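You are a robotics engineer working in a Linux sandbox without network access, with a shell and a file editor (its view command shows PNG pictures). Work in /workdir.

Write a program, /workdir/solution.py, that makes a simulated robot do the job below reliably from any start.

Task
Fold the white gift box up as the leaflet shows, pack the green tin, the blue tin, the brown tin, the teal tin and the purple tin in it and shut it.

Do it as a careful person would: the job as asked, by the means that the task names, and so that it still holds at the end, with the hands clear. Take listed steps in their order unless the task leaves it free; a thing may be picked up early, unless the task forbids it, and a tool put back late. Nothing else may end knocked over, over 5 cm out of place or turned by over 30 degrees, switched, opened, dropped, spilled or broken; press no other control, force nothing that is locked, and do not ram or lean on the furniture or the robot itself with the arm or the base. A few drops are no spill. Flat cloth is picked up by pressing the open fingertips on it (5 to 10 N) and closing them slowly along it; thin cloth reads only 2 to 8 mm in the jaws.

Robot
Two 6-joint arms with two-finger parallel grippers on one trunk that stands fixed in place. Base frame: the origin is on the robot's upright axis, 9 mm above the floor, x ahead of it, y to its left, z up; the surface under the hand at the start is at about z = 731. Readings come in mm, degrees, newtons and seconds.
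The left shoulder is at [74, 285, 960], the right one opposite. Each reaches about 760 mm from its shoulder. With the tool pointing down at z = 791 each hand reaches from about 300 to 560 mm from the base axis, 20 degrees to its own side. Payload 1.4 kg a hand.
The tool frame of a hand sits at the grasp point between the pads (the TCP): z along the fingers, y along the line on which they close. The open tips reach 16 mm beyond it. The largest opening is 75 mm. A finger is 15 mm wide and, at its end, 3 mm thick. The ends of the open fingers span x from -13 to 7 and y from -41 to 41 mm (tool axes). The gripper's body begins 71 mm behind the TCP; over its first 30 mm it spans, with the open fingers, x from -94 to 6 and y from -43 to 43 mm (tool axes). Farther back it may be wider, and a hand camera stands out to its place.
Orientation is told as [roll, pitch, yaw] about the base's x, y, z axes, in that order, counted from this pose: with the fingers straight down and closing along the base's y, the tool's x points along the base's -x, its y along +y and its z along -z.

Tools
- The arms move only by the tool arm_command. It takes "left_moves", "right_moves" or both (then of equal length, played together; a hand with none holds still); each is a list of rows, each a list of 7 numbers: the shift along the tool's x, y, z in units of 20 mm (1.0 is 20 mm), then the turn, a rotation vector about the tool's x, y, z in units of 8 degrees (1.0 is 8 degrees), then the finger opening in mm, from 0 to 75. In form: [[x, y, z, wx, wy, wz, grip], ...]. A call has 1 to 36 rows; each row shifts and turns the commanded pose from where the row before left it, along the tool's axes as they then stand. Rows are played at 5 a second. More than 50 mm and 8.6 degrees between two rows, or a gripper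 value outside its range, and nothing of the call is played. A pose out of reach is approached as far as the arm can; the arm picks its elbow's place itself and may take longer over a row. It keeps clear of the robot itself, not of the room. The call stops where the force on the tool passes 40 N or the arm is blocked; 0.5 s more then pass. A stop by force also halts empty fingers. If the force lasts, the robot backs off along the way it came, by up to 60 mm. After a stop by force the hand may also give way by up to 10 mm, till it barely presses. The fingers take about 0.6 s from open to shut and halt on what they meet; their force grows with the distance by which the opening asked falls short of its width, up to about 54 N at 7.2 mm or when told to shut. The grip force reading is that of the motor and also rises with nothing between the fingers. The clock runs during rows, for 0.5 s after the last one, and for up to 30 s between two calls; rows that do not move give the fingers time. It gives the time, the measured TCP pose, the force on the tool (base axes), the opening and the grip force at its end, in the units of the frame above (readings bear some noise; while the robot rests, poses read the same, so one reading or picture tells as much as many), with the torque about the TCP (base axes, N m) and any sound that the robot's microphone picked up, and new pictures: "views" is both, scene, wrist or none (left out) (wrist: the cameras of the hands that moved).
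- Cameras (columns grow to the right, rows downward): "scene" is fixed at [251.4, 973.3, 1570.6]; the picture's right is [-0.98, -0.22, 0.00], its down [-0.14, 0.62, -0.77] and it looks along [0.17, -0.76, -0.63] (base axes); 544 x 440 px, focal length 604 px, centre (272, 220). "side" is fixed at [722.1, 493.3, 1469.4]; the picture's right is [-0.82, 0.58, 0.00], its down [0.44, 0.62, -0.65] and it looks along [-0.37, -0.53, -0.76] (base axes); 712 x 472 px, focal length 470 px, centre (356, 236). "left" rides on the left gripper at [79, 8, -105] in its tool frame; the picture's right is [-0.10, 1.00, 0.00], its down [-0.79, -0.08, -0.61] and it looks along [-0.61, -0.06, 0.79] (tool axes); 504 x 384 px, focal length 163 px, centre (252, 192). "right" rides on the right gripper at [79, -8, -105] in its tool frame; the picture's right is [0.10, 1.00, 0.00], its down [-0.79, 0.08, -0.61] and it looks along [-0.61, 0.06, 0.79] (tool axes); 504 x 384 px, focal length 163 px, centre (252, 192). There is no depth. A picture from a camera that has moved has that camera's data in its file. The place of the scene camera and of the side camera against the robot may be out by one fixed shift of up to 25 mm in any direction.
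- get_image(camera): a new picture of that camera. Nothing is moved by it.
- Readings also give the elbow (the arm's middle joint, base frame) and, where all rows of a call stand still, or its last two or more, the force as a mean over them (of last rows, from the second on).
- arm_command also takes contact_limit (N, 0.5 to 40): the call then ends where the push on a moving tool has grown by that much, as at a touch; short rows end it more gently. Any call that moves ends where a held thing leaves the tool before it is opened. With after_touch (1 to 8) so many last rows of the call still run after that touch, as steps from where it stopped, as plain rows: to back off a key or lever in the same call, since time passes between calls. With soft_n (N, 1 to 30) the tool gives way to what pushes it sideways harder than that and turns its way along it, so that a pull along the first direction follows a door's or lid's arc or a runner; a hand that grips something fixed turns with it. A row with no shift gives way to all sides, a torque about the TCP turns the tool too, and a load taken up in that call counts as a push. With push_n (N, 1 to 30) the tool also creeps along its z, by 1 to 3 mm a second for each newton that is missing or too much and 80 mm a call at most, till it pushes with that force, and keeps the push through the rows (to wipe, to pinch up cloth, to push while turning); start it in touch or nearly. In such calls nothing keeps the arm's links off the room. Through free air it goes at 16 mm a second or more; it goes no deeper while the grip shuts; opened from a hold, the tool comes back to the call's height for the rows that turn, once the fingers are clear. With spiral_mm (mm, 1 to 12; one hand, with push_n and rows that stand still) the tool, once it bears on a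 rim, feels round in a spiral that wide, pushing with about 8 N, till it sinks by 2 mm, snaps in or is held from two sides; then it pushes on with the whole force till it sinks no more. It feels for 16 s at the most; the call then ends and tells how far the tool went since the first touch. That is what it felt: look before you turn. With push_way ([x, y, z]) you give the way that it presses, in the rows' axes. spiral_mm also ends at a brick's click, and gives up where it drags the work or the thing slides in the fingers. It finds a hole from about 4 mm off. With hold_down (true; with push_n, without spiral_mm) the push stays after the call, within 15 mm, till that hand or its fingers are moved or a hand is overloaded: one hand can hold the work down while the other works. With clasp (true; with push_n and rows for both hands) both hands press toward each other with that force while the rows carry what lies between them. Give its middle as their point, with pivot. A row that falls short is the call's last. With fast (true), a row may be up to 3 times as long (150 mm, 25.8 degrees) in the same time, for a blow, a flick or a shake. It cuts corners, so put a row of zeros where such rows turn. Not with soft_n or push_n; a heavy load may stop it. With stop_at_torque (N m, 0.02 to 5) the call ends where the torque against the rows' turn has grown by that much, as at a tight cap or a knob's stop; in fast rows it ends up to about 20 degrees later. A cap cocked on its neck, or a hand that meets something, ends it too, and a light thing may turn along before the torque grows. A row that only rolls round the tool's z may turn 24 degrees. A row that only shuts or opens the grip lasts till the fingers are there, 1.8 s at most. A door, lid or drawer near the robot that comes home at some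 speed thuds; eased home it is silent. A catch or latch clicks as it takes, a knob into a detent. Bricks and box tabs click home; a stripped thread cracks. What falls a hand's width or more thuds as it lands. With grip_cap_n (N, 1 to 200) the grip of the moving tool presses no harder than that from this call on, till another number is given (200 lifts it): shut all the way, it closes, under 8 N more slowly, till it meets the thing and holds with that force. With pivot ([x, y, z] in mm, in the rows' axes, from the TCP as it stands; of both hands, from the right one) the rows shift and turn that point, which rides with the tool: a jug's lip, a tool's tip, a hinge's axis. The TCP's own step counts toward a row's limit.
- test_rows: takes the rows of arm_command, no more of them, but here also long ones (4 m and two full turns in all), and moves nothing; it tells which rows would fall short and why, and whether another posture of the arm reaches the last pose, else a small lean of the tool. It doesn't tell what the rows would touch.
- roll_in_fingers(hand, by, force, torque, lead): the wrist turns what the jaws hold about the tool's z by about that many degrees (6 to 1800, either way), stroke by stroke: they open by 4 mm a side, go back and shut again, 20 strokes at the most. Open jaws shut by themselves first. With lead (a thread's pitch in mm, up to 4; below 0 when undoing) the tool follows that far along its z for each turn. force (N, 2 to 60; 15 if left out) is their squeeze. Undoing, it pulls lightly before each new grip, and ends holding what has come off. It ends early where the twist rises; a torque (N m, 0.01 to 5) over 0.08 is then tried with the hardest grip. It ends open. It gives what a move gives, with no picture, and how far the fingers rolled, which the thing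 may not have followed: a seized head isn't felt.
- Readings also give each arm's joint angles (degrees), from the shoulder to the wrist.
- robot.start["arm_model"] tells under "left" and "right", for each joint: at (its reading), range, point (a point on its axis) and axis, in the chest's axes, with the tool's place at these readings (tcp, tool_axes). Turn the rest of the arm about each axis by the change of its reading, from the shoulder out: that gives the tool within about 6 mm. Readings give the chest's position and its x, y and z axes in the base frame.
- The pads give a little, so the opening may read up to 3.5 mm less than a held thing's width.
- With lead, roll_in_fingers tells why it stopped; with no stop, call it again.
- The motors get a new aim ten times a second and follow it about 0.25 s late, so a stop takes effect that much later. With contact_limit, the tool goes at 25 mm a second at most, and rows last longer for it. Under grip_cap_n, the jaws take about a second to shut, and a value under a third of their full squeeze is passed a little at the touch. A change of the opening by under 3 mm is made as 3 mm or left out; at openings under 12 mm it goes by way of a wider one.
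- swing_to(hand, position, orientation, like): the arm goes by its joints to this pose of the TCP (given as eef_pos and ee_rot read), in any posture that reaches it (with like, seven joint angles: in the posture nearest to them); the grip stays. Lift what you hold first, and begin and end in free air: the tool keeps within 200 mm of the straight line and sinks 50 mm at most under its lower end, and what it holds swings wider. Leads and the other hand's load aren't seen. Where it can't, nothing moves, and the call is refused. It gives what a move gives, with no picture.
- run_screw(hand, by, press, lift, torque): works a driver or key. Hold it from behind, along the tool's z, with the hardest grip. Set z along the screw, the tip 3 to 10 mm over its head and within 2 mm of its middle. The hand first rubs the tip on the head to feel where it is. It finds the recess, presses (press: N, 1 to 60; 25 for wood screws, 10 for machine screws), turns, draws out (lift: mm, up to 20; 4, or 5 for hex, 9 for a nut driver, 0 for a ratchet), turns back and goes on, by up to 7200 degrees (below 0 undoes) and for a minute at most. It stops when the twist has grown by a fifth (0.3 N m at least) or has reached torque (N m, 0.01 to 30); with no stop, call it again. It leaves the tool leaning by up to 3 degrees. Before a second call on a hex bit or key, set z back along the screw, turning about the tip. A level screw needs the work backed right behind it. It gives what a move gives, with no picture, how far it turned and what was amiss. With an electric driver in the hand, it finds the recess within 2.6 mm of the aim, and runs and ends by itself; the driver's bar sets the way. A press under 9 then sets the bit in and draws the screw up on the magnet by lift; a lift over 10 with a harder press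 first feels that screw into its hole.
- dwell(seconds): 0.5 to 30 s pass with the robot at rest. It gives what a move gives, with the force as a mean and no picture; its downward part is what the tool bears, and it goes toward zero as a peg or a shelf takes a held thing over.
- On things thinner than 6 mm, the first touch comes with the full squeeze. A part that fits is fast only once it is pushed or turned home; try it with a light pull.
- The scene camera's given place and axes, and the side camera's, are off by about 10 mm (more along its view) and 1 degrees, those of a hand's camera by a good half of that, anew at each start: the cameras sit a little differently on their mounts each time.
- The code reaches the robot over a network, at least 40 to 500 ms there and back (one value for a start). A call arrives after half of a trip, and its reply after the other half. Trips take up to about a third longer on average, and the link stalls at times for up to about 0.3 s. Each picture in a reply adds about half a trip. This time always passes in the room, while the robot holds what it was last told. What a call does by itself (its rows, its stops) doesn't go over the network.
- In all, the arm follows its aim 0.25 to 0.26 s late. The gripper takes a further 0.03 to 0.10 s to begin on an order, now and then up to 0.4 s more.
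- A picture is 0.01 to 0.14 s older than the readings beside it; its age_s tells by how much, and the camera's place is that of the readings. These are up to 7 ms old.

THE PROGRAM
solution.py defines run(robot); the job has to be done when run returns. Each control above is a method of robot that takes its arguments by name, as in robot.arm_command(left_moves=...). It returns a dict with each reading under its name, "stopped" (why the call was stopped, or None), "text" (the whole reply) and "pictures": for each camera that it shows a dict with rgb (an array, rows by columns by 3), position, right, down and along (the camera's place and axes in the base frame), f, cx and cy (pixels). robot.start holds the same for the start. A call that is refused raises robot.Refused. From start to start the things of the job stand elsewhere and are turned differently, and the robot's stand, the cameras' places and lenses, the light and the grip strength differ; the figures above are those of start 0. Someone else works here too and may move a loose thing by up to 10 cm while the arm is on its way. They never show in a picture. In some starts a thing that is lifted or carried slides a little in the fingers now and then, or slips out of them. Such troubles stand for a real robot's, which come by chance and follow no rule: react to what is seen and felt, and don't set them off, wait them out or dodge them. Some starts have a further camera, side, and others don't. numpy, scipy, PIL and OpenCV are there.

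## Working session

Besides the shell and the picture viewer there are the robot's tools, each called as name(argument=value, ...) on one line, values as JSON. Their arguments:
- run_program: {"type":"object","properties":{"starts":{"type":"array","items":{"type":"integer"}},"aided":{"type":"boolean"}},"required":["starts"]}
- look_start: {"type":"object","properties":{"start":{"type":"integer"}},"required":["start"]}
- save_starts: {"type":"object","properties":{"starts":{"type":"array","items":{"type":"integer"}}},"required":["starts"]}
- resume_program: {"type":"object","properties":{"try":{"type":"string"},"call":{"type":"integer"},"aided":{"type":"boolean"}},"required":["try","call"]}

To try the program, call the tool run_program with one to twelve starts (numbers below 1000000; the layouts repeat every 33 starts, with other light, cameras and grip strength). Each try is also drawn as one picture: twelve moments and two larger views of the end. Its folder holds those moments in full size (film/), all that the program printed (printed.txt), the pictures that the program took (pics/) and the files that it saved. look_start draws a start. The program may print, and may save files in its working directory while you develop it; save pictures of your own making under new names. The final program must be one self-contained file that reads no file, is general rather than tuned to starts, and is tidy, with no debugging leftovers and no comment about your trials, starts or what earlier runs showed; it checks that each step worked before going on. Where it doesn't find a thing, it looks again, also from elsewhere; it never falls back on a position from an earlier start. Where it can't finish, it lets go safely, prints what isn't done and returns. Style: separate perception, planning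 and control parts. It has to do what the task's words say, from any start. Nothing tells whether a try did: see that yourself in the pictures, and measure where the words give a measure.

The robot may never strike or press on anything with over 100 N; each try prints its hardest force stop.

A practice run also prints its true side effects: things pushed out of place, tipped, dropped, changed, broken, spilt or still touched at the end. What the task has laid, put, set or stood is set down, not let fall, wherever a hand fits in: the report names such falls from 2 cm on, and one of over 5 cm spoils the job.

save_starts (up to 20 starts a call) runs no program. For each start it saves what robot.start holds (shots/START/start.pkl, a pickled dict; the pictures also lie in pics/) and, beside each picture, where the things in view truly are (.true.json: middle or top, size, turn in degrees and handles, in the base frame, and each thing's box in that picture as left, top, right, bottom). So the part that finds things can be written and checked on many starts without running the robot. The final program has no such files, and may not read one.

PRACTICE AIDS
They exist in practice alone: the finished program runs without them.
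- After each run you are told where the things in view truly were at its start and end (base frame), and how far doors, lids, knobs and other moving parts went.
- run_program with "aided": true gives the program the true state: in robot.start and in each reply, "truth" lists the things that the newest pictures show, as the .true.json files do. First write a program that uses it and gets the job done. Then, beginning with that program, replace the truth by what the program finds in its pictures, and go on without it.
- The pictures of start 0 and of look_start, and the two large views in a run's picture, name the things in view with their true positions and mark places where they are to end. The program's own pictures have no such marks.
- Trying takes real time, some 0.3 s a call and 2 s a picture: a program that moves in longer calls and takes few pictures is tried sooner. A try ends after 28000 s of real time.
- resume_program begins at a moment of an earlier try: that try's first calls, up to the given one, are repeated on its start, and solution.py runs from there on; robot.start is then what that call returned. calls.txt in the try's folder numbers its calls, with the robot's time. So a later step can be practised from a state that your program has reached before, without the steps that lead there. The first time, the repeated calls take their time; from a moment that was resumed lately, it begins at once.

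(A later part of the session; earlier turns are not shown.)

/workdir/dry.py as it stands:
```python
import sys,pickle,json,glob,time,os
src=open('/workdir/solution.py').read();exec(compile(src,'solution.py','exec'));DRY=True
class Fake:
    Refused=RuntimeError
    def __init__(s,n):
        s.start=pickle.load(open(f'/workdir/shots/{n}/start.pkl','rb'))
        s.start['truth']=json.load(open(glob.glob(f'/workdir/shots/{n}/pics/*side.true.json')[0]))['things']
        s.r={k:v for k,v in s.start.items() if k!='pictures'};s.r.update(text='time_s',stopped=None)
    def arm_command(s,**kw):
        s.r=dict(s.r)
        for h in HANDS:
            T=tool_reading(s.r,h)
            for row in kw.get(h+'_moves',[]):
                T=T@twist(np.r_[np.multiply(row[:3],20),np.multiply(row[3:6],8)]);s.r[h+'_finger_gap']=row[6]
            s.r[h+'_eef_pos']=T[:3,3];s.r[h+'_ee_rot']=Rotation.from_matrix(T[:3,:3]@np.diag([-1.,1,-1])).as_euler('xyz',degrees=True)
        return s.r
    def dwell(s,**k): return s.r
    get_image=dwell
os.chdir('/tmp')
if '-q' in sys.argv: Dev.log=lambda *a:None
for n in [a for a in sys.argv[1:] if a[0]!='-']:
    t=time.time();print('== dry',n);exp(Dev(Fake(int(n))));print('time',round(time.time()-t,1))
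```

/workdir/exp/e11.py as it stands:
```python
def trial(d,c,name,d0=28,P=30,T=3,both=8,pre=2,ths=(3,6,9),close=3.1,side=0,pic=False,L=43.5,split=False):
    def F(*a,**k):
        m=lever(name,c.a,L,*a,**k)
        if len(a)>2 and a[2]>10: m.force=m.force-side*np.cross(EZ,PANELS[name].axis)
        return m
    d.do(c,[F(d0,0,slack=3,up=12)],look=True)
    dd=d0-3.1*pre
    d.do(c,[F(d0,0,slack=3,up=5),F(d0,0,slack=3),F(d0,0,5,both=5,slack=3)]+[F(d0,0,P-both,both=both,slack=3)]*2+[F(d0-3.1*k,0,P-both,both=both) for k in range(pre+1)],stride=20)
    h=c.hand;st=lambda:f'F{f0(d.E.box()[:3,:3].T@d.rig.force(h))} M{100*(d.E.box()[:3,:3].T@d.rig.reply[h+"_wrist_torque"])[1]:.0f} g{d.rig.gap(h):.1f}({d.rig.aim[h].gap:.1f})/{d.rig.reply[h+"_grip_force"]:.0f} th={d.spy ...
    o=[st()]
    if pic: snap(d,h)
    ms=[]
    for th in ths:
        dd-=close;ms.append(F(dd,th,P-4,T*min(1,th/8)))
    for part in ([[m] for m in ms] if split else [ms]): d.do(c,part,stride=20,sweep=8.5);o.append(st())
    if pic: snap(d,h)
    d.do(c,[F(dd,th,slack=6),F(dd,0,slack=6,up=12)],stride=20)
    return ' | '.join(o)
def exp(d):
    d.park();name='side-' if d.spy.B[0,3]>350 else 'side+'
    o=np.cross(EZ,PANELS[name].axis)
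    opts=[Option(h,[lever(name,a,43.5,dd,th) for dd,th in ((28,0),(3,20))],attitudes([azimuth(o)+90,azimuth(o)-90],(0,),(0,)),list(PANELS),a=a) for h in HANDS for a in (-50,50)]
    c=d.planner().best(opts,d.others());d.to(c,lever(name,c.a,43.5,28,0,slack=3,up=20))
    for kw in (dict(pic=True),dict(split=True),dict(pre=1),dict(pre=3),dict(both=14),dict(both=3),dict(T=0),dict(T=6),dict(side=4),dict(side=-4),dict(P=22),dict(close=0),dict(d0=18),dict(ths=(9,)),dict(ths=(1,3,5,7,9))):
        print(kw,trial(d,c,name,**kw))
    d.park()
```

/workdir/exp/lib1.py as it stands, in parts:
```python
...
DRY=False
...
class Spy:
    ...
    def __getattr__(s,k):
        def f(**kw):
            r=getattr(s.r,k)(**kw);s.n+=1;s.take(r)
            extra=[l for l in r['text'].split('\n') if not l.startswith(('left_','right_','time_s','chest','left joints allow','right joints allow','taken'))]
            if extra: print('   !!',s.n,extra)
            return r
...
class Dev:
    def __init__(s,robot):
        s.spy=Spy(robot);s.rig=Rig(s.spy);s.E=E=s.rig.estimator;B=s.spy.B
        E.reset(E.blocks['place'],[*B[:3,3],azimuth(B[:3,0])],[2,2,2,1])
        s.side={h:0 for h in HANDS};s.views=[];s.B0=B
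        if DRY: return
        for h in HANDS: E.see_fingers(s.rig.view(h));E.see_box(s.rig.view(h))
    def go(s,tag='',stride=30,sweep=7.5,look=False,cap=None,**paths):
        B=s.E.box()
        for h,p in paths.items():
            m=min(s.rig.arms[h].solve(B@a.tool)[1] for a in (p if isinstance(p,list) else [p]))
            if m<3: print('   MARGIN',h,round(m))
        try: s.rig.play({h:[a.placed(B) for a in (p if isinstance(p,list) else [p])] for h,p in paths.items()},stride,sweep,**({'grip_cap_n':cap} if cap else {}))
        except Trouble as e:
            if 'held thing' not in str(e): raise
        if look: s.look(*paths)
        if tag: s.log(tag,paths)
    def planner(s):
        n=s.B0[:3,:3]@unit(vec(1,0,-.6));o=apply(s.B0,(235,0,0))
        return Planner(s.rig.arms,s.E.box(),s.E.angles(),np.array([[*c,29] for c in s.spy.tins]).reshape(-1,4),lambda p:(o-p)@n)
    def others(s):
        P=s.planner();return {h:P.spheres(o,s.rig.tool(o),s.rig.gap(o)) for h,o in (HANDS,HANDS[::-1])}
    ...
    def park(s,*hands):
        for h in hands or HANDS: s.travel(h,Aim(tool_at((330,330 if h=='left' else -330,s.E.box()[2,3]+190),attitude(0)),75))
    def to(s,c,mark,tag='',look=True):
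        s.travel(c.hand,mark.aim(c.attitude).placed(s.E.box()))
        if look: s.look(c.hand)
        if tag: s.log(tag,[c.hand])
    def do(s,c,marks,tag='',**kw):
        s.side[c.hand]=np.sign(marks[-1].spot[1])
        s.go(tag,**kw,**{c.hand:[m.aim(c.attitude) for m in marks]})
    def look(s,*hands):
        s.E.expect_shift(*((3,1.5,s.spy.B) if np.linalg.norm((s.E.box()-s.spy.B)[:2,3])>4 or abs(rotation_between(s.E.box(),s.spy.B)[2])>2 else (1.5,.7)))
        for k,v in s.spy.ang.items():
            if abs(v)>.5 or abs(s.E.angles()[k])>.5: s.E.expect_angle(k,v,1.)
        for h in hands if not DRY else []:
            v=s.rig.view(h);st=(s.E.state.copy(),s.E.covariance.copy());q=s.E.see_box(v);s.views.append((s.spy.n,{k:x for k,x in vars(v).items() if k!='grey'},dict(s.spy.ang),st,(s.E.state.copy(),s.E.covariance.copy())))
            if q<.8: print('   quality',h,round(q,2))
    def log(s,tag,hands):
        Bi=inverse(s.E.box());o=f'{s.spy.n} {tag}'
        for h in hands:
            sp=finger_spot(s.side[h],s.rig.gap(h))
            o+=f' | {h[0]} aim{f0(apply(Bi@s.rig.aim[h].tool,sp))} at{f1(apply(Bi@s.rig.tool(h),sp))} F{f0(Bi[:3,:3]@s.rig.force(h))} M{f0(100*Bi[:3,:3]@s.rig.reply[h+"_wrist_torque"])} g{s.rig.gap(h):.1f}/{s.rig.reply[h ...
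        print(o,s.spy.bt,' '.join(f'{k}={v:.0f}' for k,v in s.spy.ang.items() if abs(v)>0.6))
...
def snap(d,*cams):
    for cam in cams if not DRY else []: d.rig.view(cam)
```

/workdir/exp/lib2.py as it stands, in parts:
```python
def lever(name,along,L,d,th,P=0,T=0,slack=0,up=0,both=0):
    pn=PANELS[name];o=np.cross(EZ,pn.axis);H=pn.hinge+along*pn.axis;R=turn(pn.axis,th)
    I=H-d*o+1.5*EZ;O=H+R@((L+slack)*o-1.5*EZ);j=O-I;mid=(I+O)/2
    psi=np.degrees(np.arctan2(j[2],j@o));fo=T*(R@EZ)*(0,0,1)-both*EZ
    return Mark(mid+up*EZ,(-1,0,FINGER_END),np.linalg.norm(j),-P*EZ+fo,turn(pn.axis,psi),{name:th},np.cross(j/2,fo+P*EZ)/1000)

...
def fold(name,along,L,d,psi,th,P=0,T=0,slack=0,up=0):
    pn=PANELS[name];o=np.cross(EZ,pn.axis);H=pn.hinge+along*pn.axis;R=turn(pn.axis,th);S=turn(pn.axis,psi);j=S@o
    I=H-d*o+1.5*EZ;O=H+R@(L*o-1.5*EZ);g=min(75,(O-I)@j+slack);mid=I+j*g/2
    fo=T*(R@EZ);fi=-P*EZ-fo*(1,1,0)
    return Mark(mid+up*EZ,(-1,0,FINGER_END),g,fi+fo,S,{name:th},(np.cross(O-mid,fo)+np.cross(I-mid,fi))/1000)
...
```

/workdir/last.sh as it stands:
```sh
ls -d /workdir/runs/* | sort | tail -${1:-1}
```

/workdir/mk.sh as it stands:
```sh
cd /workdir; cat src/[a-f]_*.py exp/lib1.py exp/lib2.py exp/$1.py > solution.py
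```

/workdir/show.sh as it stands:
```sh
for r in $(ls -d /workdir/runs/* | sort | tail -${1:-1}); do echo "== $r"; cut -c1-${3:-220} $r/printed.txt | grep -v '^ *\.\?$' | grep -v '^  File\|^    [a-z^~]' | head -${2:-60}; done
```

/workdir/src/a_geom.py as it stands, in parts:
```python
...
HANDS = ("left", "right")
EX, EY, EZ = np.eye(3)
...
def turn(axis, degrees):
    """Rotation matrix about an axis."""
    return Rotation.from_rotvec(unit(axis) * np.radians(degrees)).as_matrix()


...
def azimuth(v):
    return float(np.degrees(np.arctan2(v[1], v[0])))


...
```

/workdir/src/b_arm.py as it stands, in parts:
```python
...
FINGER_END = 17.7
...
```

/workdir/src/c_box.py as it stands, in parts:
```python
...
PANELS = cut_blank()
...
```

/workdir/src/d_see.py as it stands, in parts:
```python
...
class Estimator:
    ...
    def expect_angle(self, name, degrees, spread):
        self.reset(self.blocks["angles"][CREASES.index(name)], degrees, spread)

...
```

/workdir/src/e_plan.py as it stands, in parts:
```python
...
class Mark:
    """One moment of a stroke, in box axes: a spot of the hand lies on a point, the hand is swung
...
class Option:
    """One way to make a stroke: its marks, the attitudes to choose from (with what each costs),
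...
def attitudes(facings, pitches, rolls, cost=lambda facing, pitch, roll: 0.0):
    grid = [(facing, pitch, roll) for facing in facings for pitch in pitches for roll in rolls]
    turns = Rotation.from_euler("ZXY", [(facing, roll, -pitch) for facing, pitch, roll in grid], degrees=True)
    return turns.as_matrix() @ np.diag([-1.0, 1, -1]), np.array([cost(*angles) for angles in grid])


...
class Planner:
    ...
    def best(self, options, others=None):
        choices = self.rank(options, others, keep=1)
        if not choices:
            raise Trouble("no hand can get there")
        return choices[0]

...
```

run_program(starts=[0], aided=true)

```text
start 0: the program ran to its end; ended at 13 s after 7 calls; force stops 1, the hardest at 40 N; side effects: glass box right side is still touched; picture: runs/023_start0/film.png
truly, at the start (base frame, mm): white gift box middle [331.0, 12.0, 733.0], turned -9.0 degrees; tin middle [223.0, -230.0, 744.0], turned 140.0 degrees; white gift box inside top [331.0, 14.0, 734.0], turned -9.0 degrees; tin middle [330.0, -234.0, 744.0], turned 79.0 degrees; tin middle [407.0, -241.0, 744.0], turned -115.0 degrees; tin middle [578.0, -256.0, 744.0], turned -116.0 degrees; tin middle [471.0, -162.0, 744.0], turned -157.0 degrees; white gift box left side middle [219.0, 31.0, 733.0], turned to 0.0 degrees (shut 90.0, open 0.0); white gift box left back ear middle [239.0, 147.0, 733.0], turned to 0.0 degrees (shut 90.0, open 0.0); white gift box back wall middle [350.0, 129.0, 733.0], turned to -0.0 degrees (shut 90.0, open 0.0); white gift box left front ear middle [200.0, -88.0, 733.0], turned to 0.0 degrees (shut 90.0, open 0.0); white gift box front wall middle [312.0, -104.0, 733.0], turned to -0.0 degrees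 (shut 90.0, open 0.0); white gift box inner wall middle [304.0, -153.0, 733.0], turned to 0.0 degrees (shut 90.0, open 0.0); white gift box wall top middle [308.0, -129.0, 733.0], turned to 0.0 degrees (shut 90.0, open 0.0); driftwood stick middle [239.0, -388.0, 740.0], turned -104.0 degrees; white gift box right side middle [443.0, -6.0, 733.0], turned to 0.0 degrees (shut 90.0, open 0.0)
truly, at the end (base frame, mm): white gift box middle [329.0, 13.0, 733.0], turned -10.0 degrees; tin middle [223.0, -230.0, 744.0], turned 140.0 degrees; white gift box inside top [329.0, 14.0, 734.0], turned -10.0 degrees; tin middle [330.0, -234.0, 744.0], turned 79.0 degrees; tin middle [407.0, -241.0, 744.0], turned -115.0 degrees; tin middle [578.0, -256.0, 744.0], turned -116.0 degrees; tin middle [471.0, -162.0, 744.0], turned -157.0 degrees; white gift box right side middle [440.0, -7.0, 733.0], turned to 0.1 degrees (shut 90.0, open 0.0); white gift box right front ear middle [420.0, -125.0, 733.0], turned to 0.6 degrees (shut 90.0, open 0.0); white gift box front wall middle [309.0, -104.0, 733.0], turned to 0.6 degrees (shut 90.0, open 0.0); white gift box wall top middle [304.0, -128.0, 733.0], turned to -0.0 degrees (shut 90.0, open 0.0); white gift box inner wall middle [300.0, -153.0, 734.0], turned to -0.0 degrees (shut 90.0, open 0.0); white gift box right back ear middle [460.0, 109.0, 733.0], turned to 0.4 degrees (shut 90.0, open 0.0); white gift box back wall middle [349.0, 129.0, 733.0], turned to 0.0 degrees (shut 90.0, open 0.0); white gift box lid flap middle [387.0, 347.0, 733.0], turned to 0.0 degrees (shut 90.0, open 0.0); white gift box left side middle [217.0, 32.0, 733.0], turned to 0.0 degrees (shut 90.0, open 0.0)
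truly, parts that move: white gift box left side turns from 90 (shut) to 0 (open) degrees: 0 at the start, 0 to 0 on the way, 0 at the end; white gift box left back ear turns from 90 (shut) to 0 (open) degrees: 0 at the start, 0 to 0 on the way, 0 at the end; white gift box back wall turns from 90 (shut) to 0 (open) degrees: -0 at the start, -0 to -0 on the way, 0 at the end; white gift box left front ear turns from 90 (shut) to 0 (open) degrees: 0 at the start, 0 to 0 on the way, 0 at the end; white gift box front wall turns from 90 (shut) to 0 (open) degrees: -0 at the start, -0 to 0.6 on the way, 0.6 at the end; white gift box inner wall turns from 90 (shut) to 0 (open) degrees: 0 at the start, 0 to 0 on the way, -0 at the end; white gift box wall top turns from 90 (shut) to 0 (open) degrees: 0 at the start, 0 to 0 on the way, -0 at the end; white gift box right side turns from 90 (shut) to 0 (open) degrees: 0 at the start, 0 to 0.1 on the way, 0.1 at the end
                                                                                                                                                                                                                                                                                                                                                                                                                                                                                                                                                                                                                                                                                                                                                                                                                                                                                                                                                                                                                                                                                                                                                                                                                                                                                                                                                                                                                                                                               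                                                                                                                                                                                                                                                                                                                                                                                                                                                                                                                                                                                                                                                                                                                                                                                                                                                                                                                                                                                                                                                                                                                   .
```

```bash
cd /workdir && ./show.sh 1; ls $(./last.sh)/pics | head -8
```

```text
== /workdir/runs/023_start0
   !! 7 ['stops so far: 1, the hardest at 40 N', 'stopped in row 9 (right hand): the force on the tool passed its limit at 40 N (the readings are from after the stop); the commanded pose is now the measured one']
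r "a pose was out of reach") <run_path>.Trouble: stopped in row 9 (right hand): the force on the tool passed its limit at 40 N (the readings are from after the stop); the commanded pose is now the measured one 
000_left.json
000_left.png
000_right.json
000_right.png
000_scene.json
000_scene.png
000_side.json
000_side.png
```

```bash
cd /workdir && sed -i "s/if 'held thing' not in str(e): raise/if 'held thing' not in str(e) and 'force on' not in str(e): raise/; s/print('   !!',s.n,extra)/print('   !!',s.n,[e[:75] for e in extra if 'so far' not in e])/" exp/lib1.py && sed -i 's/d0=28,P=30/d0=28,P=26/; s/dict(P=22)/dict(P=20),dict(P=32)/; s/F(d0,0,5,both=5,slack=3)\]/F(d0,0,5,both=5,slack=3),F(d0,0,12,both=6,slack=3)]/' exp/e11.py && ./mk.sh e11
```

```text
(no output)
```

run_program(starts=[0], aided=true)

```text
start 0: the program ran to its end; ended at 117 s after 90 calls; force stops 3, the hardest at 40 N; side effects: none; picture: runs/024_start0/film.png
truly, at the start (base frame, mm): white gift box middle [331.0, 12.0, 733.0], turned -9.0 degrees; tin middle [223.0, -230.0, 744.0], turned 140.0 degrees; white gift box inside top [331.0, 14.0, 734.0], turned -9.0 degrees; tin middle [330.0, -234.0, 744.0], turned 79.0 degrees; tin middle [407.0, -241.0, 744.0], turned -115.0 degrees; tin middle [578.0, -256.0, 744.0], turned -116.0 degrees; tin middle [471.0, -162.0, 744.0], turned -157.0 degrees; white gift box left side middle [219.0, 31.0, 733.0], turned to 0.0 degrees (shut 90.0, open 0.0); white gift box left back ear middle [239.0, 147.0, 733.0], turned to 0.0 degrees (shut 90.0, open 0.0); white gift box back wall middle [350.0, 129.0, 733.0], turned to -0.0 degrees (shut 90.0, open 0.0); white gift box left front ear middle [200.0, -88.0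, 733.0], turned to 0.0 degrees (shut 90.0, open 0.0); white gift box front wall middle [312.0, -104.0, 733.0], turned to -0.0 degrees (shut 90.0, open 0.0); white gift box inner wall middle [304.0, -153.0, 733.0], turned to 0.0 degrees (shut 90.0, open 0.0); white gift box wall top middle [308.0, -129.0, 733.0], turned to 0.0 degrees (shut 90.0, open 0.0); driftwood stick middle [239.0, -388.0, 740.0], turned -104.0 degrees; white gift box right side middle [443.0, -6.0, 733.0], turned to 0.0 degrees (shut 90.0, open 0.0)
truly, at the end (base frame, mm): white gift box middle [279.0, 35.0, 733.0], turned -18.0 degrees; tin middle [223.0, -230.0, 744.0], turned 140.0 degrees; white gift box inside top [279.0, 36.0, 734.0], turned -18.0 degrees; tin middle [330.0, -234.0, 744.0], turned 79.0 degrees; tin middle [407.0, -241.0, 744.0], turned -115.0 degrees; tin middle [578.0, -256.0, 744.0], turned -116.0 degrees; tin middle [471.0, -162.0, 744.0], turned -157.0 degrees; driftwood stick middle [359.0, -400.0, 740.0], turned -99.0 degrees; driftwood stick middle [295.0, -414.0, 740.0], turned -103.0 degrees; white gift box lid flap middle [386.0, 357.0, 733.0], turned to 0.0 degrees (shut 90.0, open 0.0); driftwood stick middle [239.0, -388.0, 740.0], turned -104.0 degrees; white gift box lid middle [352.0, 254.0, 733.0], turned to -0.1 degrees (shut 90.0, open 0.0); white gift box left lid wing middle [255.0, 290.0, 733.0], turned to 0.0 degrees (shut 90.0, open 0.0); driftwood stick middle [411.0, -445.0, 740.0], turned -107.0 degrees; white gift box right lid wing middle [451.0, 224.0, 733.0], turned to 0.0 degrees (shut 90.0, open 0.0); driftwood stick middle [474.0, -437.0, 740.0], turned -100.0 degrees
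truly, parts that move: white gift box left side turns from 90 (shut) to 0 (open) degrees: 0 at the start, 0 to 0.2 on the way, 0.2 at the end; white gift box left back ear turns from 90 (shut) to 0 (open) degrees: 0 at the start, 0 to 0 on the way, 0 at the end; white gift box back wall turns from 90 (shut) to 0 (open) degrees: -0 at the start, -0 to 0.2 on the way, 0.1 at the end; white gift box left front ear turns from 90 (shut) to 0 (open) degrees: 0 at the start, 0 to 0 on the way, 0 at the end; white gift box front wall turns from 90 (shut) to 0 (open) degrees: -0 at the start, -0 to 0.5 on the way, 0.4 at the end; white gift box inner wall turns from 90 (shut) to 0 (open) degrees: 0 at the start, -0.1 to 0 on the way, -0.1 at the end; white gift box wall top turns from 90 (shut) to 0 (open) degrees: 0 at the start, -0.1 to 0 on the way, -0.1 at the end; white gift box right side turns from 90 (shut) to 0 (open) degrees: 0 at the start, 0 to 9 on the way, 1.1 at the end
                                                                                                                                                                                                                                                                                                                                                                                                                                                                                                                                                                                                                                                                                                                                                                                                                                                                                                                                                                                                                                                                                                                                                                                                                                                                                                                                                                                                                                                                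                                                                                                                                                                                                                                                                                                                                                                                                                                                                                                                                                                                                                                                                                                                                                                                                                                                                                                                                                                                                                                                                                                                                  .
```

```bash
cd /workdir && ./show.sh 1; ls $(./last.sh)/pics | grep png | head -12
```

```text
== /workdir/runs/024_start0
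{'pic': True} F[-1 2 22] M-9 g67.1(65.4)/9 th=-0.0 | F[3 3 17] M59 g57.4(55.8)/12 th=8.4
{'split': True} F[1 2 23] M9 g66.7(65.4)/9 th=-0.0 | F[4 5 18] M61 g64.4(62.2)/10 th=2.6 | F[3 3 17] M56 g60.8(59.0)/7 th=5.5 | F[3 2 13] M30 g55.7(55.8)/0 th=0.9
{'pre': 1} F[1 1 22] M51 g70.1(68.5)/9 th=0.9 | F[2 4 17] M55 g60.0(58.9)/6 th=7.4
{'pre': 3} F[-1 1 22] M-24 g62.5(62.3)/4 th=0.0 | F[2 3 17] M38 g53.0(52.7)/0 th=0.9
{'both': 14} F[-2 1 23] M-46 g65.7(65.4)/2 th=0.6 | F[2 4 16] M56 g56.6(55.8)/6 th=8.2
{'both': 3} F[1 2 22] M46 g67.6(65.4)/11 th=0.2 | F[3 6 15] M49 g57.2(55.8)/6 th=7.3
{'T': 0} F[1 1 21] M-5 g65.9(65.4)/4 th=-0.0 | F[4 4 18] M63 g56.6(55.8)/7 th=7.6
{'T': 6} F[1 2 22] M11 g66.5(65.4)/8 th=-0.0 | F[2 5 12] M27 g56.2(55.8)/0 th=0.7
   !! 51 ['stopped in row 4 (right hand): the force on the tool passed its limit at 40']
   !! 52 []
   !! 53 []
{'side': 4} F[-1 0 1] M2 g74.3(65.4)/0 th=0.7 | F[4 4 17] M42 g55.9(55.8)/0 th=0.6
   !! 54 []
   !! 56 []
   !! 57 []
   !! 58 []
{'side': -4} F[-2 2 20] M31 g66.7(65.4)/8 th=0.6 | F[-1 3 15] M46 g56.8(55.8)/6 th=7.7
   !! 59 []
   !! 61 []
   !! 62 []
   !! 63 []
{'P': 20} F[1 4 17] M-30 g65.7(65.4)/0 th=-0.0 | F[3 5 9] M26 g56.0(55.8)/0 th=1.2
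   !! 64 []
   !! 66 ['stopped in row 9 (right hand): the force on the tool passed its limit at 40']
   !! 67 []
   !! 68 []
{'P': 32} F[2 3 -1] M0 g65.4(65.4)/1 th=0.9 | F[1 4 24] M57 g55.3(55.8)/0 th=1.3
   !! 69 []
   !! 71 ['stopped in row 9 (right hand): the force on the tool passed its limit at 40']
   !! 72 []
   !! 73 []
{'close': 0} F[1 1 0] M-0 g65.2(65.4)/0 th=1.1 | F[2 2 18] M51 g65.0(65.1)/0 th=1.1
   !! 74 []
   !! 76 []
   !! 77 []
   !! 78 []
{'d0': 18} F[-0 2 22] M-4 g56.0(55.4)/5 th=0.1 | F[1 3 19] M37 g45.4(45.9)/0 th=0.4
   !! 79 []
   !! 81 []
   !! 82 []
   !! 83 []
{'ths': (9,)} F[-1 1 24] M14 g66.5(65.4)/8 th=-0.0 | F[2 5 17] M76 g64.4(62.0)/10 th=9.0
   !! 84 []
   !! 86 []
   !! 87 []
   !! 88 []
{'ths': (1, 3, 5, 7, 9)} F[-1 1 23] M1 g66.9(65.4)/7 th=0.1 | F[-0 5 18] M45 g49.8(49.6)/0 th=1.1
   !! 89 []
   !! 90 []
000_left.png
000_right.png
000_scene.png
000_side.png
005_right.png
007_right.png
009_right.png
011_right.png
015_right.png
024_right.png
030_right.png
036_right.png
```

```bash
cd /workdir && python3 - <<'E'
import cv2,numpy as np,glob
r=sorted(glob.glob('runs/*'))[-1]
ims=[cv2.resize(cv2.imread(f'{r}/pics/{n}_right.png')[140:240,170:330],None,fx=4.5,fy=4.5,interpolation=cv2.INTER_CUBIC) for n in ('007','009')]
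cv2.imwrite('v/m.png',np.hstack(ims))
E
```

```text
(no output)
```

View /workdir/v/m.png

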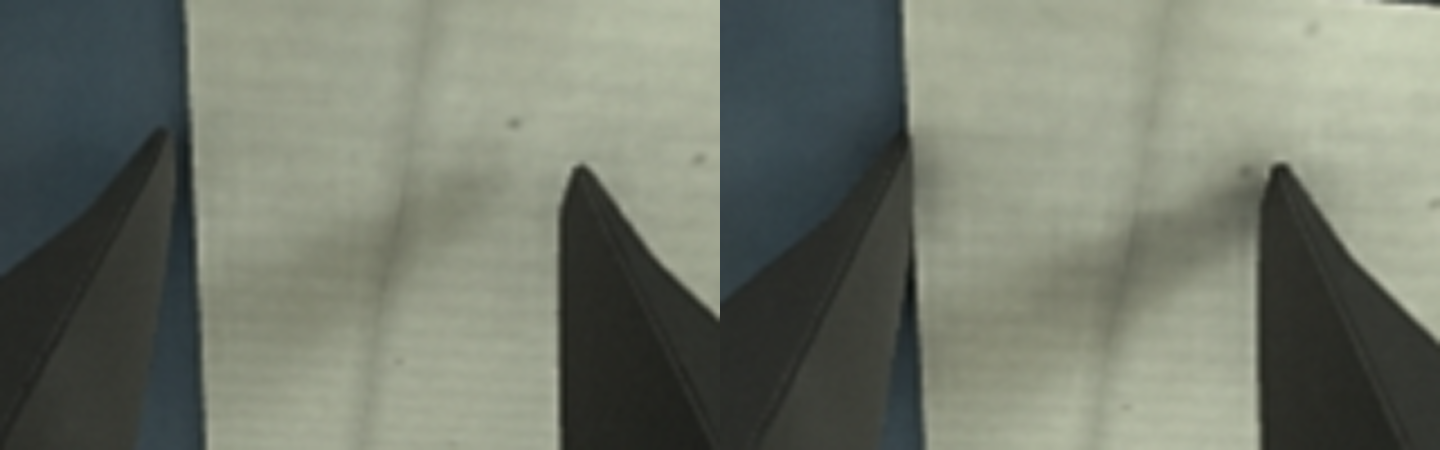

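```bash
cd /workdir && sed -i "s/extra=\[l for l in r\['text'\].split('\\\\n') if not l.startswith((/extra=[l for l in r['text'].split('\\\\n') if not l.startswith(('stops so',/" exp/lib1.py && grep -c "stops so" exp/lib1.py; cat > exp/e12.py <<'E'
def pick(d,name,marks,alongs=(-30,0,30)):
    o=np.cross(EZ,PANELS[name].axis)
    return d.planner().best([Option(h,marks(a),attitudes([azimuth(o)+90,azimuth(o)-90],(0,),(0,)),list(PANELS),a=a) for h in HANDS for a in alongs],d.others())
def flick(d,name,L=43.5,d0=16,P=27,T=3,both=3):
    c=pick(d,name,lambda a:[lever(name,a,L,dd,th) for dd,th in ((d0,0),(3,41))])
    F=lambda *a,**k:lever(name,c.a,L,*a,**k)
    d.to(c,F(d0,0,slack=3,up=15))
    ms=[F(d0,0,slack=3,up=5),F(d0,0,slack=3),F(d0,0,5,both=5,slack=3),F(d0,0,14,both=4,slack=3)]+[F(d0,0,P-both,both=both,slack=3)]*2+[F(d0-3.1*k,0,P-both,both=both) for k in range(2)]
    ms+=[F(d0-3.1*k,th,P-2,T) for k,th in ((2,9),(3,17),(4,25),(5,33),(5,41))]
    d.do(c,ms,'flick',stride=20,sweep=8.5)
    d.do(c,[F(4,41,slack=8),F(4,41,slack=8,up=40)],'off',stride=12,look=True)
def turn_up(d,name,roll,L=43.5,wait=0):
    th0=d.spy.ang.get(name,20)
    c=pick(d,name,lambda a:[fold(name,a,L,1,p,th0+p) for p in (0,roll)])
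    F=lambda *a,**k:fold(name,c.a,L,*a,**k)
    d.to(c,F(6,0,th0,slack=6,up=50))
    ps=np.linspace(0,roll,int(roll/8)+2)[1:]
    d.do(c,[F(6,0,th0,slack=6,up=12),F(6,0,th0,slack=6),F(6,0,th0,8,slack=6),F(6,0,th0,12),F(1,0,th0,14),F(-2.5,0,th0,20)]+[F(-2.5,p,th0+p,20,5) for p in ps],'turn',stride=20,sweep=8.5)
    d.do(c,[F(-2.5,p,th0+p,10) for p in ps[::-1][:4]]+[F(4,ps[-4],th0+ps[-4],slack=10),F(4,ps[-4],th0+ps[-4],slack=10,up=50)],'off',stride=20,sweep=8.5,look=True)
def pinch(name,along,th,r=18,gap=3,P=0,M=0,back=0):
    pn=PANELS[name];o=np.cross(EZ,pn.axis);R=turn(pn.axis,th)
    return Mark(pn.hinge+along*pn.axis+R@o*(r+back),(-1,0,FINGER_END),gap,-P*EZ,turn(pn.axis,th-90),{name:th},M*pn.axis,gap<=3)
def overfold(d,name,goal,wait=0):
    c=pick(d,name,lambda a:[pinch(name,a,th) for th in (90,goal)]);th0=d.spy.ang.get(name,60)
    F=lambda *a,**k:pinch(name,c.a,*a,**k);G=lambda *a,**k:fold(name,c.a,43.5,*a,**k)
    if th0<90:
        d.to(c,G(8,0,th0,slack=8,up=55));ms=[G(8,0,th0,slack=8,up=10),G(6,0,th0,8,slack=8)]+[G(3,0,t,12) for t in np.linspace(th0,90,4)]
    else:
        d.to(c,F(th0,gap=25,back=45));ms=[F(th0,gap=25)]
    ts=np.linspace(max(90,th0),goal,8)
    d.do(c,ms+[F(ts[0],r=5,P=5)]*2+[F(t,r=5,P=5,M=.25) for t in ts],'over',stride=14)
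    if wait: d.rig.reply=d.rig.robot.dwell(seconds=wait);d.log('wait',[c.hand])
    d.do(c,[F(max(90,goal-40),r=5,P=3)],'back')
    d.do(c,[F(max(90,goal-40),r=8,gap=20),F(max(90,goal-40),gap=60,back=45)],'off',stride=14,look=True)
def exp(d):
    d.park();name='side-' if d.spy.B[0,3]>350 else 'side+'
    for k in range(6):
        flick(d,name)
        if d.spy.ang.get(name,9)>8: break
    for k in range(3): turn_up(d,name,50)
    for goal,wait in ((105,0),(105,25),(120,0),(135,0),(147,0)): overfold(d,name,goal,wait)
    d.park();d.rig.robot.dwell(seconds=30);snap(d,'scene');d.log('end',[])
E
./mk.sh e12; python3 dry.py -q 14 | tail
```

```text
1
== dry 14
time 0.5
```

run_program(starts=[14], aided=true)

```text
start 14: the program ran to its end; ended at 123 s after 62 calls; force stops 2, the hardest at 40 N; side effects: none; picture: runs/025_start14/film.png
truly, at the start (base frame, mm): white gift box middle [323.0, 41.0, 736.0], turned 13.0 degrees; tin middle [549.0, -232.0, 748.0], turned 150.0 degrees; white gift box inside top [323.0, 43.0, 738.0], turned 13.0 degrees; tin middle [298.0, -249.0, 748.0], turned -148.0 degrees; tin middle [445.0, -188.0, 748.0], turned 1.0 degrees; tin middle [611.0, -139.0, 748.0], turned 53.0 degrees; tin middle [472.0, -290.0, 748.0], turned 2.0 degrees; white gift box left side middle [213.0, 16.0, 736.0], turned to 0.0 degrees (shut 90.0, open 0.0); white gift box front wall middle [349.0, -74.0, 736.0], turned to -0.0 degrees (shut 90.0, open 0.0); white gift box left front ear middle [240.0, -101.0, 736.0], turned to 0.0 degrees (shut 90.0, open 0.0); white gift box wall top middle [355.0, -98.0, 736.0], turned to 0.0 degrees (shut 90.0, open 0.0); driftwood stick middle [301.0, -421.0, 743.0], turned -91.0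 degrees; white gift box inner wall middle [360.0, -122.0, 736.0], turned to 0.0 degrees (shut 90.0, open 0.0); white gift box left back ear middle [187.0, 131.0, 736.0], turned to 0.0 degrees (shut 90.0, open 0.0); white gift box back wall middle [297.0, 157.0, 736.0], turned to -0.0 degrees (shut 90.0, open 0.0); driftwood stick middle [361.0, -434.0, 743.0], turned -90.0 degrees
truly, at the end (base frame, mm): white gift box middle [278.0, 44.0, 736.0], turned 4.0 degrees; tin middle [549.0, -232.0, 748.0], turned 150.0 degrees; white gift box inside top [278.0, 46.0, 738.0], turned 4.0 degrees; tin middle [298.0, -249.0, 748.0], turned -148.0 degrees; tin middle [445.0, -188.0, 748.0], turned 1.0 degrees; tin middle [611.0, -139.0, 748.0], turned 53.0 degrees; tin middle [472.0, -290.0, 748.0], turned 2.0 degrees; white gift box right side middle [380.0, 52.0, 755.0], turned to 61.3 degrees (shut 90.0, open 0.0); white gift box right front ear middle [388.0, -68.0, 755.0], turned to -0.0 degrees (shut 90.0, open 0.0); white gift box front wall middle [287.0, -74.0, 736.0], turned to 0.5 degrees (shut 90.0, open 0.0); white gift box right back ear middle [371.0, 169.0, 755.0], turned to 0.0 degrees (shut 90.0, open 0.0); white gift box wall top middle [288.0, -99.0, 737.0], turned to -0.1 degrees (shut 90.0, open 0.0); white gift box inner wall middle [290.0, -123.0, 737.0], turned to -0.0 degrees (shut 90.0, open 0.0); white gift box back wall middle [270.0, 162.0, 736.0], turned to -0.0 degrees (shut 90.0, open 0.0); driftwood stick middle [301.0, -421.0, 743.0], turned -91.0 degrees; white gift box left side middle [165.0, 36.0, 737.0], turned to 1.3 degrees (shut 90.0, open 0.0)
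truly, parts that move: white gift box left side turns from 90 (shut) to 0 (open) degrees: 0 at the start, 0 to 1.4 on the way, 1.3 at the end; white gift box front wall turns from 90 (shut) to 0 (open) degrees: -0 at the start, -0 to 0.5 on the way, 0.5 at the end; white gift box left front ear turns from 90 (shut) to 0 (open) degrees: 0 at the start, 0 to 0.5 on the way, 0.5 at the end; white gift box wall top turns from 90 (shut) to 0 (open) degrees: 0 at the start, -0.1 to 0 on the way, -0.1 at the end; white gift box inner wall turns from 90 (shut) to 0 (open) degrees: 0 at the start, 0 to 0 on the way, -0 at the end; white gift box left back ear turns from 90 (shut) to 0 (open) degrees: 0 at the start, 0 to 0 on the way, 0 at the end; white gift box back wall turns from 90 (shut) to 0 (open) degrees: -0 at the start, -0 to 0.3 on the way, -0 at the end; white gift box right lid wing turns from 90 (shut) to 0 (open) degrees: 0 at the start, 0 to 0 on the way, 0 at the end
                                                                                                                                                                                                                                                                                                                                                                                                                                                                                                                                                                                                                                                                                                                                                                                                                                                                                                                                                                                                                                                                                                                                                                                                                                                                                                                                                                                                                                                                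                                                                                                                                                                                                                                                                                                                                                                                                                                                                                                                                                                                                                                                                                                                                                                                                                                                                                                                                                                                                                                                                                                                                  .
```

```bash
cd /workdir && ./show.sh 1
```

```text
== /workdir/runs/025_start14
5 flick | l aim[108 31 16] at[99.8 31.4 13.8] F[-4 -1 25] M[-2 51 -2] g42.4/0 [321 41 736 13 0] side+=3
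7 off | l aim[109 30 58] at[108.9 30.9 59.0] F[0 0 -2] M[-0 -6 -1] g53.4/0 [322 41 736 13 0] side+=3
10 flick | l aim[108 31 16] at[99.9 30.4 13.6] F[-6 3 25] M[-9 41 -7] g42.1/0 [317 40 736 12 0] side+=7
12 off | l aim[110 31 59] at[113.4 33.6 58.3] F[-1 2 -1] M[-7 -7 4] g54.1/0 [318 41 736 13 0] side+=7
15 flick | l aim[108 31 16] at[101.2 31.2 14.0] F[-5 0 24] M[-0 50 -7] g41.7/0 [315 40 736 12 0] side+=8
17 off | l aim[110 31 59] at[111.3 32.3 58.5] F[-1 3 -1] M[-6 -8 2] g53.8/0 [316 40 736 12 0] side+=8
20 flick | l aim[108 31 16] at[100.8 31.3 14.2] F[-3 1 24] M[4 65 1] g43.6/0 [313 40 736 12 0] side+=45
22 off | l aim[110 31 59] at[111.3 32.8 57.7] F[0 -0 -1] M[-1 -2 1] g53.4/0 [314 40 736 12 0] side+=17
25 turn | l aim[107 31 18] at[98.7 30.3 17.5] F[-8 0 22] M[-1 50 1] g39.3/0 [313 40 736 12 0] side+=70
27 off | l aim[110 31 66] at[111.1 33.5 65.2] F[-2 2 -1] M[-2 -13 2] g54.3/0 [315 40 736 12 0] side+=31
30 turn | l aim[105 31 16] at[97.2 30.9 15.4] F[-8 1 24] M[-9 48 -3] g34.8/0 [315 40 736 12 0] side+=85
32 off | l aim[108 32 65] at[109.0 33.3 65.9] F[3 -4 -2] M[4 -2 -1] g50.4/0 [317 42 736 11 0] side+=42
   !! 35 ['stopped in row 5 (left hand): the force on the tool passed its limit at 40 ']
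35 turn | l aim[105 34 4] at[105.5 33.8 4.4] F[-1 0 2] M[-3 10 1] g45.5/0 [318 42 736 11 0] side+=42
37 off | l aim[106 34 64] at[107.8 33.3 64.4] F[1 -1 -2] M[-1 -5 -5] g46.1/0 [317 42 736 9 0] side+=43
40 over | l aim[90 31 6] at[86.2 33.1 5.2] F[3 -6 5] M[21 92 12] g2.5/43 [312 44 736 9 0] side+=100
41 back | l aim[92 31 7] at[86.2 33.7 4.3] F[-4 4 3] M[-24 3 -1] g2.2/41 [312 44 736 9 0] side+=88
43 off | l aim[99 31 65] at[100.7 30.0 63.5] F[-1 -0 -0] M[-5 3 -2] g59.5/0 [308 42 736 9 0] side+=52
   !! 46 ['stopped in row 6 (left hand): the force on the tool passed its limit at 40 ']
46 over | l aim[102 32 5] at[102.0 32.5 4.8] F[-1 -0 0] M[-2 -1 2] g40.2/0 [308 42 736 9 0] side+=52
47 wait | l aim[102 32 5] at[102.1 32.4 4.5] F[-1 0 0] M[1 -2 0] g40.2/0 [308 42 736 9 0] side+=52
48 back | l aim[91 31 7] at[92.6 31.7 5.5] F[2 -2 4] M[-3 15 -1] g2.0/58 [311 44 736 8 0] side+=88
50 off | l aim[98 32 65] at[98.8 32.5 62.9] F[2 -1 -2] M[-7 -4 -3] g59.8/0 [301 43 736 8 0] side+=52
53 over | l aim[89 31 6] at[73.2 34.3 7.8] F[4 -4 15] M[53 309 48] g4.0/57 [284 45 737 6 1] side-=1 side+=107
54 back | l aim[92 31 7] at[80.9 35.1 4.8] F[-1 1 2] M[17 12 1] g2.1/57 [291 44 736 7 0] side-=1 side+=88
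56 off | l aim[105 31 65] at[105.5 31.4 62.0] F[-3 2 -1] M[-5 1 4] g59.5/0 [287 43 736 7 0] side-=1 side+=56
59 over | l aim[88 -29 5] at[77.0 -30.6 9.2] F[-0 4 24] M[-55 366 -35] g11.8/57 [274 44 736 4 0] side-=1 side+=111
60 back | l aim[91 -29 6] at[87.7 -28.0 6.4] F[-4 2 3] M[15 4 -6] g2.1/56 [285 44 736 5 0] side-=1 side+=94
62 off | l aim[96 -26 64] at[95.2 -26.1 61.4] F[2 -3 -1] M[-4 -2 -4] g60.1/0 [278 44 736 4 0] side-=1 side+=61
90,azimuth(o)-90],(0,),(0,)),list(PANELS),a=a) for h in HANDS for a in alongs],d.others()) File "solution.py", line 811, in best raise Trouble("no hand can get there") <run_path>.Trouble: no hand can get there 
```

```bash
cd /workdir && sed -n 38,46p runs/025_start14/calls.txt | cut -c1-200; cat > solution.py <<'E'
import os
def run(robot):
    print(list(robot.start), list(robot.start.get('pictures',{})))
    print(os.getcwd(), os.listdir('.'))
E
```

```text
38 64.6 s arm_command
39 64.7 s get_image
40 69.1 s arm_command
41 70.1 s arm_command
42 71.9 s arm_command
43 72.0 s get_image
44 73.4 s arm_command
45 73.5 s get_image
46 75.3 s arm_command
```

resume_program(try="runs/025_start14", call=43, aided=true)

```text
start 14: the program ran to its end; ended at 72 s after 0 calls; force stops 1, the hardest at 40 N; side effects: none; picture: runs/026_start14/film.png
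truly, at the start (base frame, mm): white gift box middle [323.0, 41.0, 736.0], turned 13.0 degrees; tin middle [549.0, -232.0, 748.0], turned 150.0 degrees; white gift box inside top [323.0, 43.0, 738.0], turned 13.0 degrees; tin middle [298.0, -249.0, 748.0], turned -148.0 degrees; tin middle [445.0, -188.0, 748.0], turned 1.0 degrees; tin middle [611.0, -139.0, 748.0], turned 53.0 degrees; tin middle [472.0, -290.0, 748.0], turned 2.0 degrees; white gift box left side middle [213.0, 16.0, 736.0], turned to 0.0 degrees (shut 90.0, open 0.0); white gift box front wall middle [349.0, -74.0, 736.0], turned to -0.0 degrees (shut 90.0, open 0.0); white gift box left front ear middle [240.0, -101.0, 736.0], turned to 0.0 degrees (shut 90.0, open 0.0); white gift box wall top middle [355.0, -98.0, 736.0], turned to 0.0 degrees (shut 90.0, open 0.0); driftwood stick middle [301.0, -421.0, 743.0], turned -91.0 degrees; white gift box inner wall middle [360.0, -122.0, 736.0], turned to 0.0 degrees (shut 90.0, open 0.0); white gift box left back ear middle [187.0, 131.0, 736.0], turned to 0.0 degrees (shut 90.0, open 0.0); white gift box back wall middle [297.0, 157.0, 736.0], turned to -0.0 degrees (shut 90.0, open 0.0); driftwood stick middle [361.0, -434.0, 743.0], turned -90.0 degrees
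truly, at the end (base frame, mm): white gift box middle [308.0, 42.0, 736.0], turned 9.0 degrees; tin middle [549.0, -232.0, 748.0], turned 150.0 degrees; white gift box inside top [308.0, 44.0, 738.0], turned 9.0 degrees; tin middle [298.0, -249.0, 748.0], turned -148.0 degrees; tin middle [445.0, -188.0, 748.0], turned 1.0 degrees; tin middle [611.0, -139.0, 748.0], turned 53.0 degrees; tin middle [472.0, -290.0, 748.0], turned 2.0 degrees; white gift box right side middle [412.0, 58.0, 753.0], turned to 51.5 degrees (shut 90.0, open 0.0); white gift box right back ear middle [394.0, 174.0, 753.0], turned to 0.0 degrees (shut 90.0, open 0.0); white gift box back wall middle [290.0, 159.0, 736.0], turned to -0.0 degrees (shut 90.0, open 0.0); white gift box right front ear middle [430.0, -61.0, 753.0], turned to -0.0 degrees (shut 90.0, open 0.0); white gift box front wall middle [326.0, -75.0, 736.0], turned to 0.1 degrees (shut 90.0, open 0.0); white gift box wall top middle [329.0, -100.0, 736.0], turned to -0.0 degrees (shut 90.0, open 0.0); white gift box right lid wing middle [375.0, 289.0, 736.0], turned to 0.0 degrees (shut 90.0, open 0.0); driftwood stick middle [301.0, -421.0, 743.0], turned -91.0 degrees; driftwood stick middle [361.0, -434.0, 743.0], turned -90.0 degrees
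truly, parts that move: white gift box left side turns from 90 (shut) to 0 (open) degrees: 0 at the start, 0 to 0.1 on the way, 0.1 at the end; white gift box front wall turns from 90 (shut) to 0 (open) degrees: -0 at the start, -0 to 0.2 on the way, 0.1 at the end; white gift box left front ear turns from 90 (shut) to 0 (open) degrees: 0 at the start, 0 to 0 on the way, 0 at the end; white gift box wall top turns from 90 (shut) to 0 (open) degrees: 0 at the start, 0 to 0 on the way, -0 at the end; white gift box inner wall turns from 90 (shut) to 0 (open) degrees: 0 at the start, 0 to 0 on the way, 0 at the end; white gift box left back ear turns from 90 (shut) to 0 (open) degrees: 0 at the start, 0 to 0 on the way, 0 at the end; white gift box back wall turns from 90 (shut) to 0 (open) degrees: -0 at the start, -0 to 0.1 on the way, -0 at the end; white gift box right lid wing turns from 90 (shut) to 0 (open) degrees: 0 at the start, 0 to 0 on the way, 0 at the end
['stopped', 'text', 'time_s', 'left_eef_pos', 'left_ee_rot', 'left_contact_force', 'left_wrist_torque', 'left_finger_gap', 'left_grip_force', 'left_joint angles', 'left_elbow', 'right_eef_pos', 'right_ee_rot', 'right_contact_force', 'right_wrist_torque', 'right_finger_gap', 'right_grip_force', 'right_joint angles', 'right_elbow', 'chest position', 'chest axes', 'stops so far', 'taken', 'truth', 'pictures', 'arm_model'] ['left']
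/workdir/runs/026_start14 ['.link', 'solution.py', 'printed.txt', 'pics']
```

```bash
cd /workdir && python3 - <<'E'
p='exp/lib1.py';s=open(p).read()
s=s.replace('''        s.spy=Spy(robot);s.rig''','''        s.spy=Spy(robot)
        if 'scene' not in robot.start.get('pictures',{}) or 'right' not in robot.start['pictures']:
            s.spy.start={**robot.start,'pictures':{h:s.spy.get_image(camera=h)['pictures'][h] for h in HANDS}}
        s.rig''').replace('''        if DRY: return
''','''        if DRY: return
        for k,v in s.spy.ang.items():
            if abs(v)>.5: E.expect_angle(k,v,1.)
''')
open(p,'w').write(s)
s=open('exp/e12.py').read()
open('exp/lib2.py','a').write(s[:s.index('def exp')].replace('r=5','r=16').replace('r=8','r=16').replace("ms=[G(8,0,th0,slack=8,up=10),G(6,0,th0,8,slack=8)]+[G(3,0,t,12) for t in np.linspace(th0,90,4)]","ms=[G(6,0,th0,slack=8,up=10),G(3,0,th0,slack=8,up=5)]+[G(1,0,t,up=u) for t,u in zip(np.linspace(th0,90,4),(4,7,10,13))]"))
open('exp/e13.py','w').write('''
def exp(d):
    name='side+'
    for goal,wait in ((104,28),(115,0),(125,28)): overfold(d,name,goal,wait)
    d.rig.robot.dwell(seconds=30);d.look('left');d.log('end',[])
''')
E
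./mk.sh e13; python3 dry.py -q 14 | tail
```

```text
== dry 14
time 0.2
```

resume_program(try="runs/025_start14", call=43, aided=true)

```text
start 14: the program ran to its end; ended at 188 s after 24 calls; force stops 0; side effects: none; picture: runs/027_start14/film.png
truly, at the start (base frame, mm): white gift box middle [323.0, 41.0, 736.0], turned 13.0 degrees; tin middle [549.0, -232.0, 748.0], turned 150.0 degrees; white gift box inside top [323.0, 43.0, 738.0], turned 13.0 degrees; tin middle [298.0, -249.0, 748.0], turned -148.0 degrees; tin middle [445.0, -188.0, 748.0], turned 1.0 degrees; tin middle [611.0, -139.0, 748.0], turned 53.0 degrees; tin middle [472.0, -290.0, 748.0], turned 2.0 degrees; white gift box left side middle [213.0, 16.0, 736.0], turned to 0.0 degrees (shut 90.0, open 0.0); white gift box front wall middle [349.0, -74.0, 736.0], turned to -0.0 degrees (shut 90.0, open 0.0); white gift box left front ear middle [240.0, -101.0, 736.0], turned to 0.0 degrees (shut 90.0, open 0.0); white gift box wall top middle [355.0, -98.0, 736.0], turned to 0.0 degrees (shut 90.0, open 0.0); driftwood stick middle [301.0, -421.0, 743.0], turned -91.0 degrees; white gift box inner wall middle [360.0, -122.0, 736.0], turned to 0.0 degrees (shut 90.0, open 0.0); white gift box left back ear middle [187.0, 131.0, 736.0], turned to 0.0 degrees (shut 90.0, open 0.0); white gift box back wall middle [297.0, 157.0, 736.0], turned to -0.0 degrees (shut 90.0, open 0.0); driftwood stick middle [361.0, -434.0, 743.0], turned -90.0 degrees
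truly, at the end (base frame, mm): white gift box middle [284.0, 50.0, 736.0], turned 6.0 degrees; tin middle [549.0, -232.0, 748.0], turned 150.0 degrees; white gift box inside top [284.0, 52.0, 738.0], turned 6.0 degrees; tin middle [298.0, -249.0, 748.0], turned -148.0 degrees; tin middle [445.0, -188.0, 748.0], turned 1.0 degrees; tin middle [611.0, -139.0, 748.0], turned 53.0 degrees; tin middle [472.0, -290.0, 748.0], turned 2.0 degrees; white gift box right side middle [381.0, 60.0, 757.0], turned to 72.8 degrees (shut 90.0, open 0.0); white gift box right back ear middle [369.0, 177.0, 757.0], turned to 0.0 degrees (shut 90.0, open 0.0); white gift box back wall middle [272.0, 168.0, 736.0], turned to -0.0 degrees (shut 90.0, open 0.0); white gift box right front ear middle [394.0, -59.0, 757.0], turned to -0.0 degrees (shut 90.0, open 0.0); white gift box front wall middle [296.0, -68.0, 736.0], turned to 0.0 degrees (shut 90.0, open 0.0); white gift box wall top middle [299.0, -92.0, 736.0], turned to -0.0 degrees (shut 90.0, open 0.0); driftwood stick middle [301.0, -421.0, 743.0], turned -91.0 degrees; white gift box right lid wing middle [363.0, 294.0, 736.0], turned to 0.0 degrees (shut 90.0, open 0.0); driftwood stick middle [361.0, -434.0, 743.0], turned -90.0 degrees
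truly, parts that move: white gift box left side turns from 90 (shut) to 0 (open) degrees: 0 at the start, 0 to 0.3 on the way, 0.3 at the end; white gift box front wall turns from 90 (shut) to 0 (open) degrees: -0 at the start, -0 to 0.1 on the way, 0 at the end; white gift box left front ear turns from 90 (shut) to 0 (open) degrees: 0 at the start, 0 to 0 on the way, 0 at the end; white gift box wall top turns from 90 (shut) to 0 (open) degrees: 0 at the start, 0 to 0 on the way, -0 at the end; white gift box inner wall turns from 90 (shut) to 0 (open) degrees: 0 at the start, 0 to 0 on the way, -0 at the end; white gift box left back ear turns from 90 (shut) to 0 (open) degrees: 0 at the start, 0 to 0.2 on the way, 0.2 at the end; white gift box back wall turns from 90 (shut) to 0 (open) degrees: -0 at the start, -0 to 0.5 on the way, -0 at the end; white gift box right side turns from 90 (shut) to 0 (open) degrees: 51.5 at the start, 51.5 to 122.9 on the way, 72.8 at the end
                                                                                                                                                                                                                                                                                                                                                                                                                                                                                                                                                                                                                                                                                                                                                                                                                                                                                                                                                                                                                                                                                                                                                                                                                                                                                                                                                                                                                                                              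                                                                                                                                                                                                                                                                                                                                                                                                                                                                                                                                                                                                                                                                                                                                                                                                                                                                                                                                                                                                                                                                                                                                    .
```

```bash
cd /workdir && ./show.sh 1
```

```text
== /workdir/runs/027_start14
5 over | l aim[88 31 17] at[91.3 29.6 21.3] F[2 -3 4] M[-4 23 -2] g3.5/7 [312 44 736 8 0] side+=101
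6 wait | l aim[88 31 17] at[91.2 29.6 21.0] F[1 -1 4] M[-3 15 -2] g3.5/7 [312 44 736 8 0] side+=101
7 back | l aim[92 31 18] at[92.7 31.6 20.5] F[-1 1 2] M[18 5 1] g2.1/56 [309 45 736 8 0] side+=89
9 off | l aim[100 31 64] at[103.7 29.1 68.5] F[1 1 0] M[-2 -4 -2] g60.5/0 [298 44 736 7 0] side+=59
12 over | l aim[85 31 16] at[82.7 30.3 15.0] F[0 -1 4] M[-15 19 -4] g2.6/17 [295 46 736 7 0] side+=113
13 back | l aim[92 31 18] at[88.0 33.3 15.1] F[-4 4 2] M[0 2 8] g2.6/17 [295 47 736 7 0] side+=88
15 off | l aim[101 29 64] at[103.4 27.8 68.1] F[-2 0 -2] M[-3 -1 2] g59.5/0 [288 46 736 6 0] side+=62
18 over | l aim[82 31 15] at[80.4 32.1 15.0] F[-0 -1 4] M[5 19 11] g2.7/15 [285 50 736 6 0] side+=123
19 wait | l aim[82 31 15] at[80.3 31.9 15.0] F[-0 -0 3] M[2 10 5] g2.6/15 [285 50 736 6 0] side+=123
20 back | l aim[92 31 18] at[87.8 34.0 16.2] F[-3 3 0] M[8 -4 2] g2.6/14 [285 50 737 6 1] side+=88
22 off | l aim[95 26 64] at[97.3 25.8 68.1] F[-2 1 -0] M[-4 -2 2] g60.3/0 [284 50 736 6 0] side+=73
   quality left 0.8
24 end [284 50 736 6 0] side+=73
```

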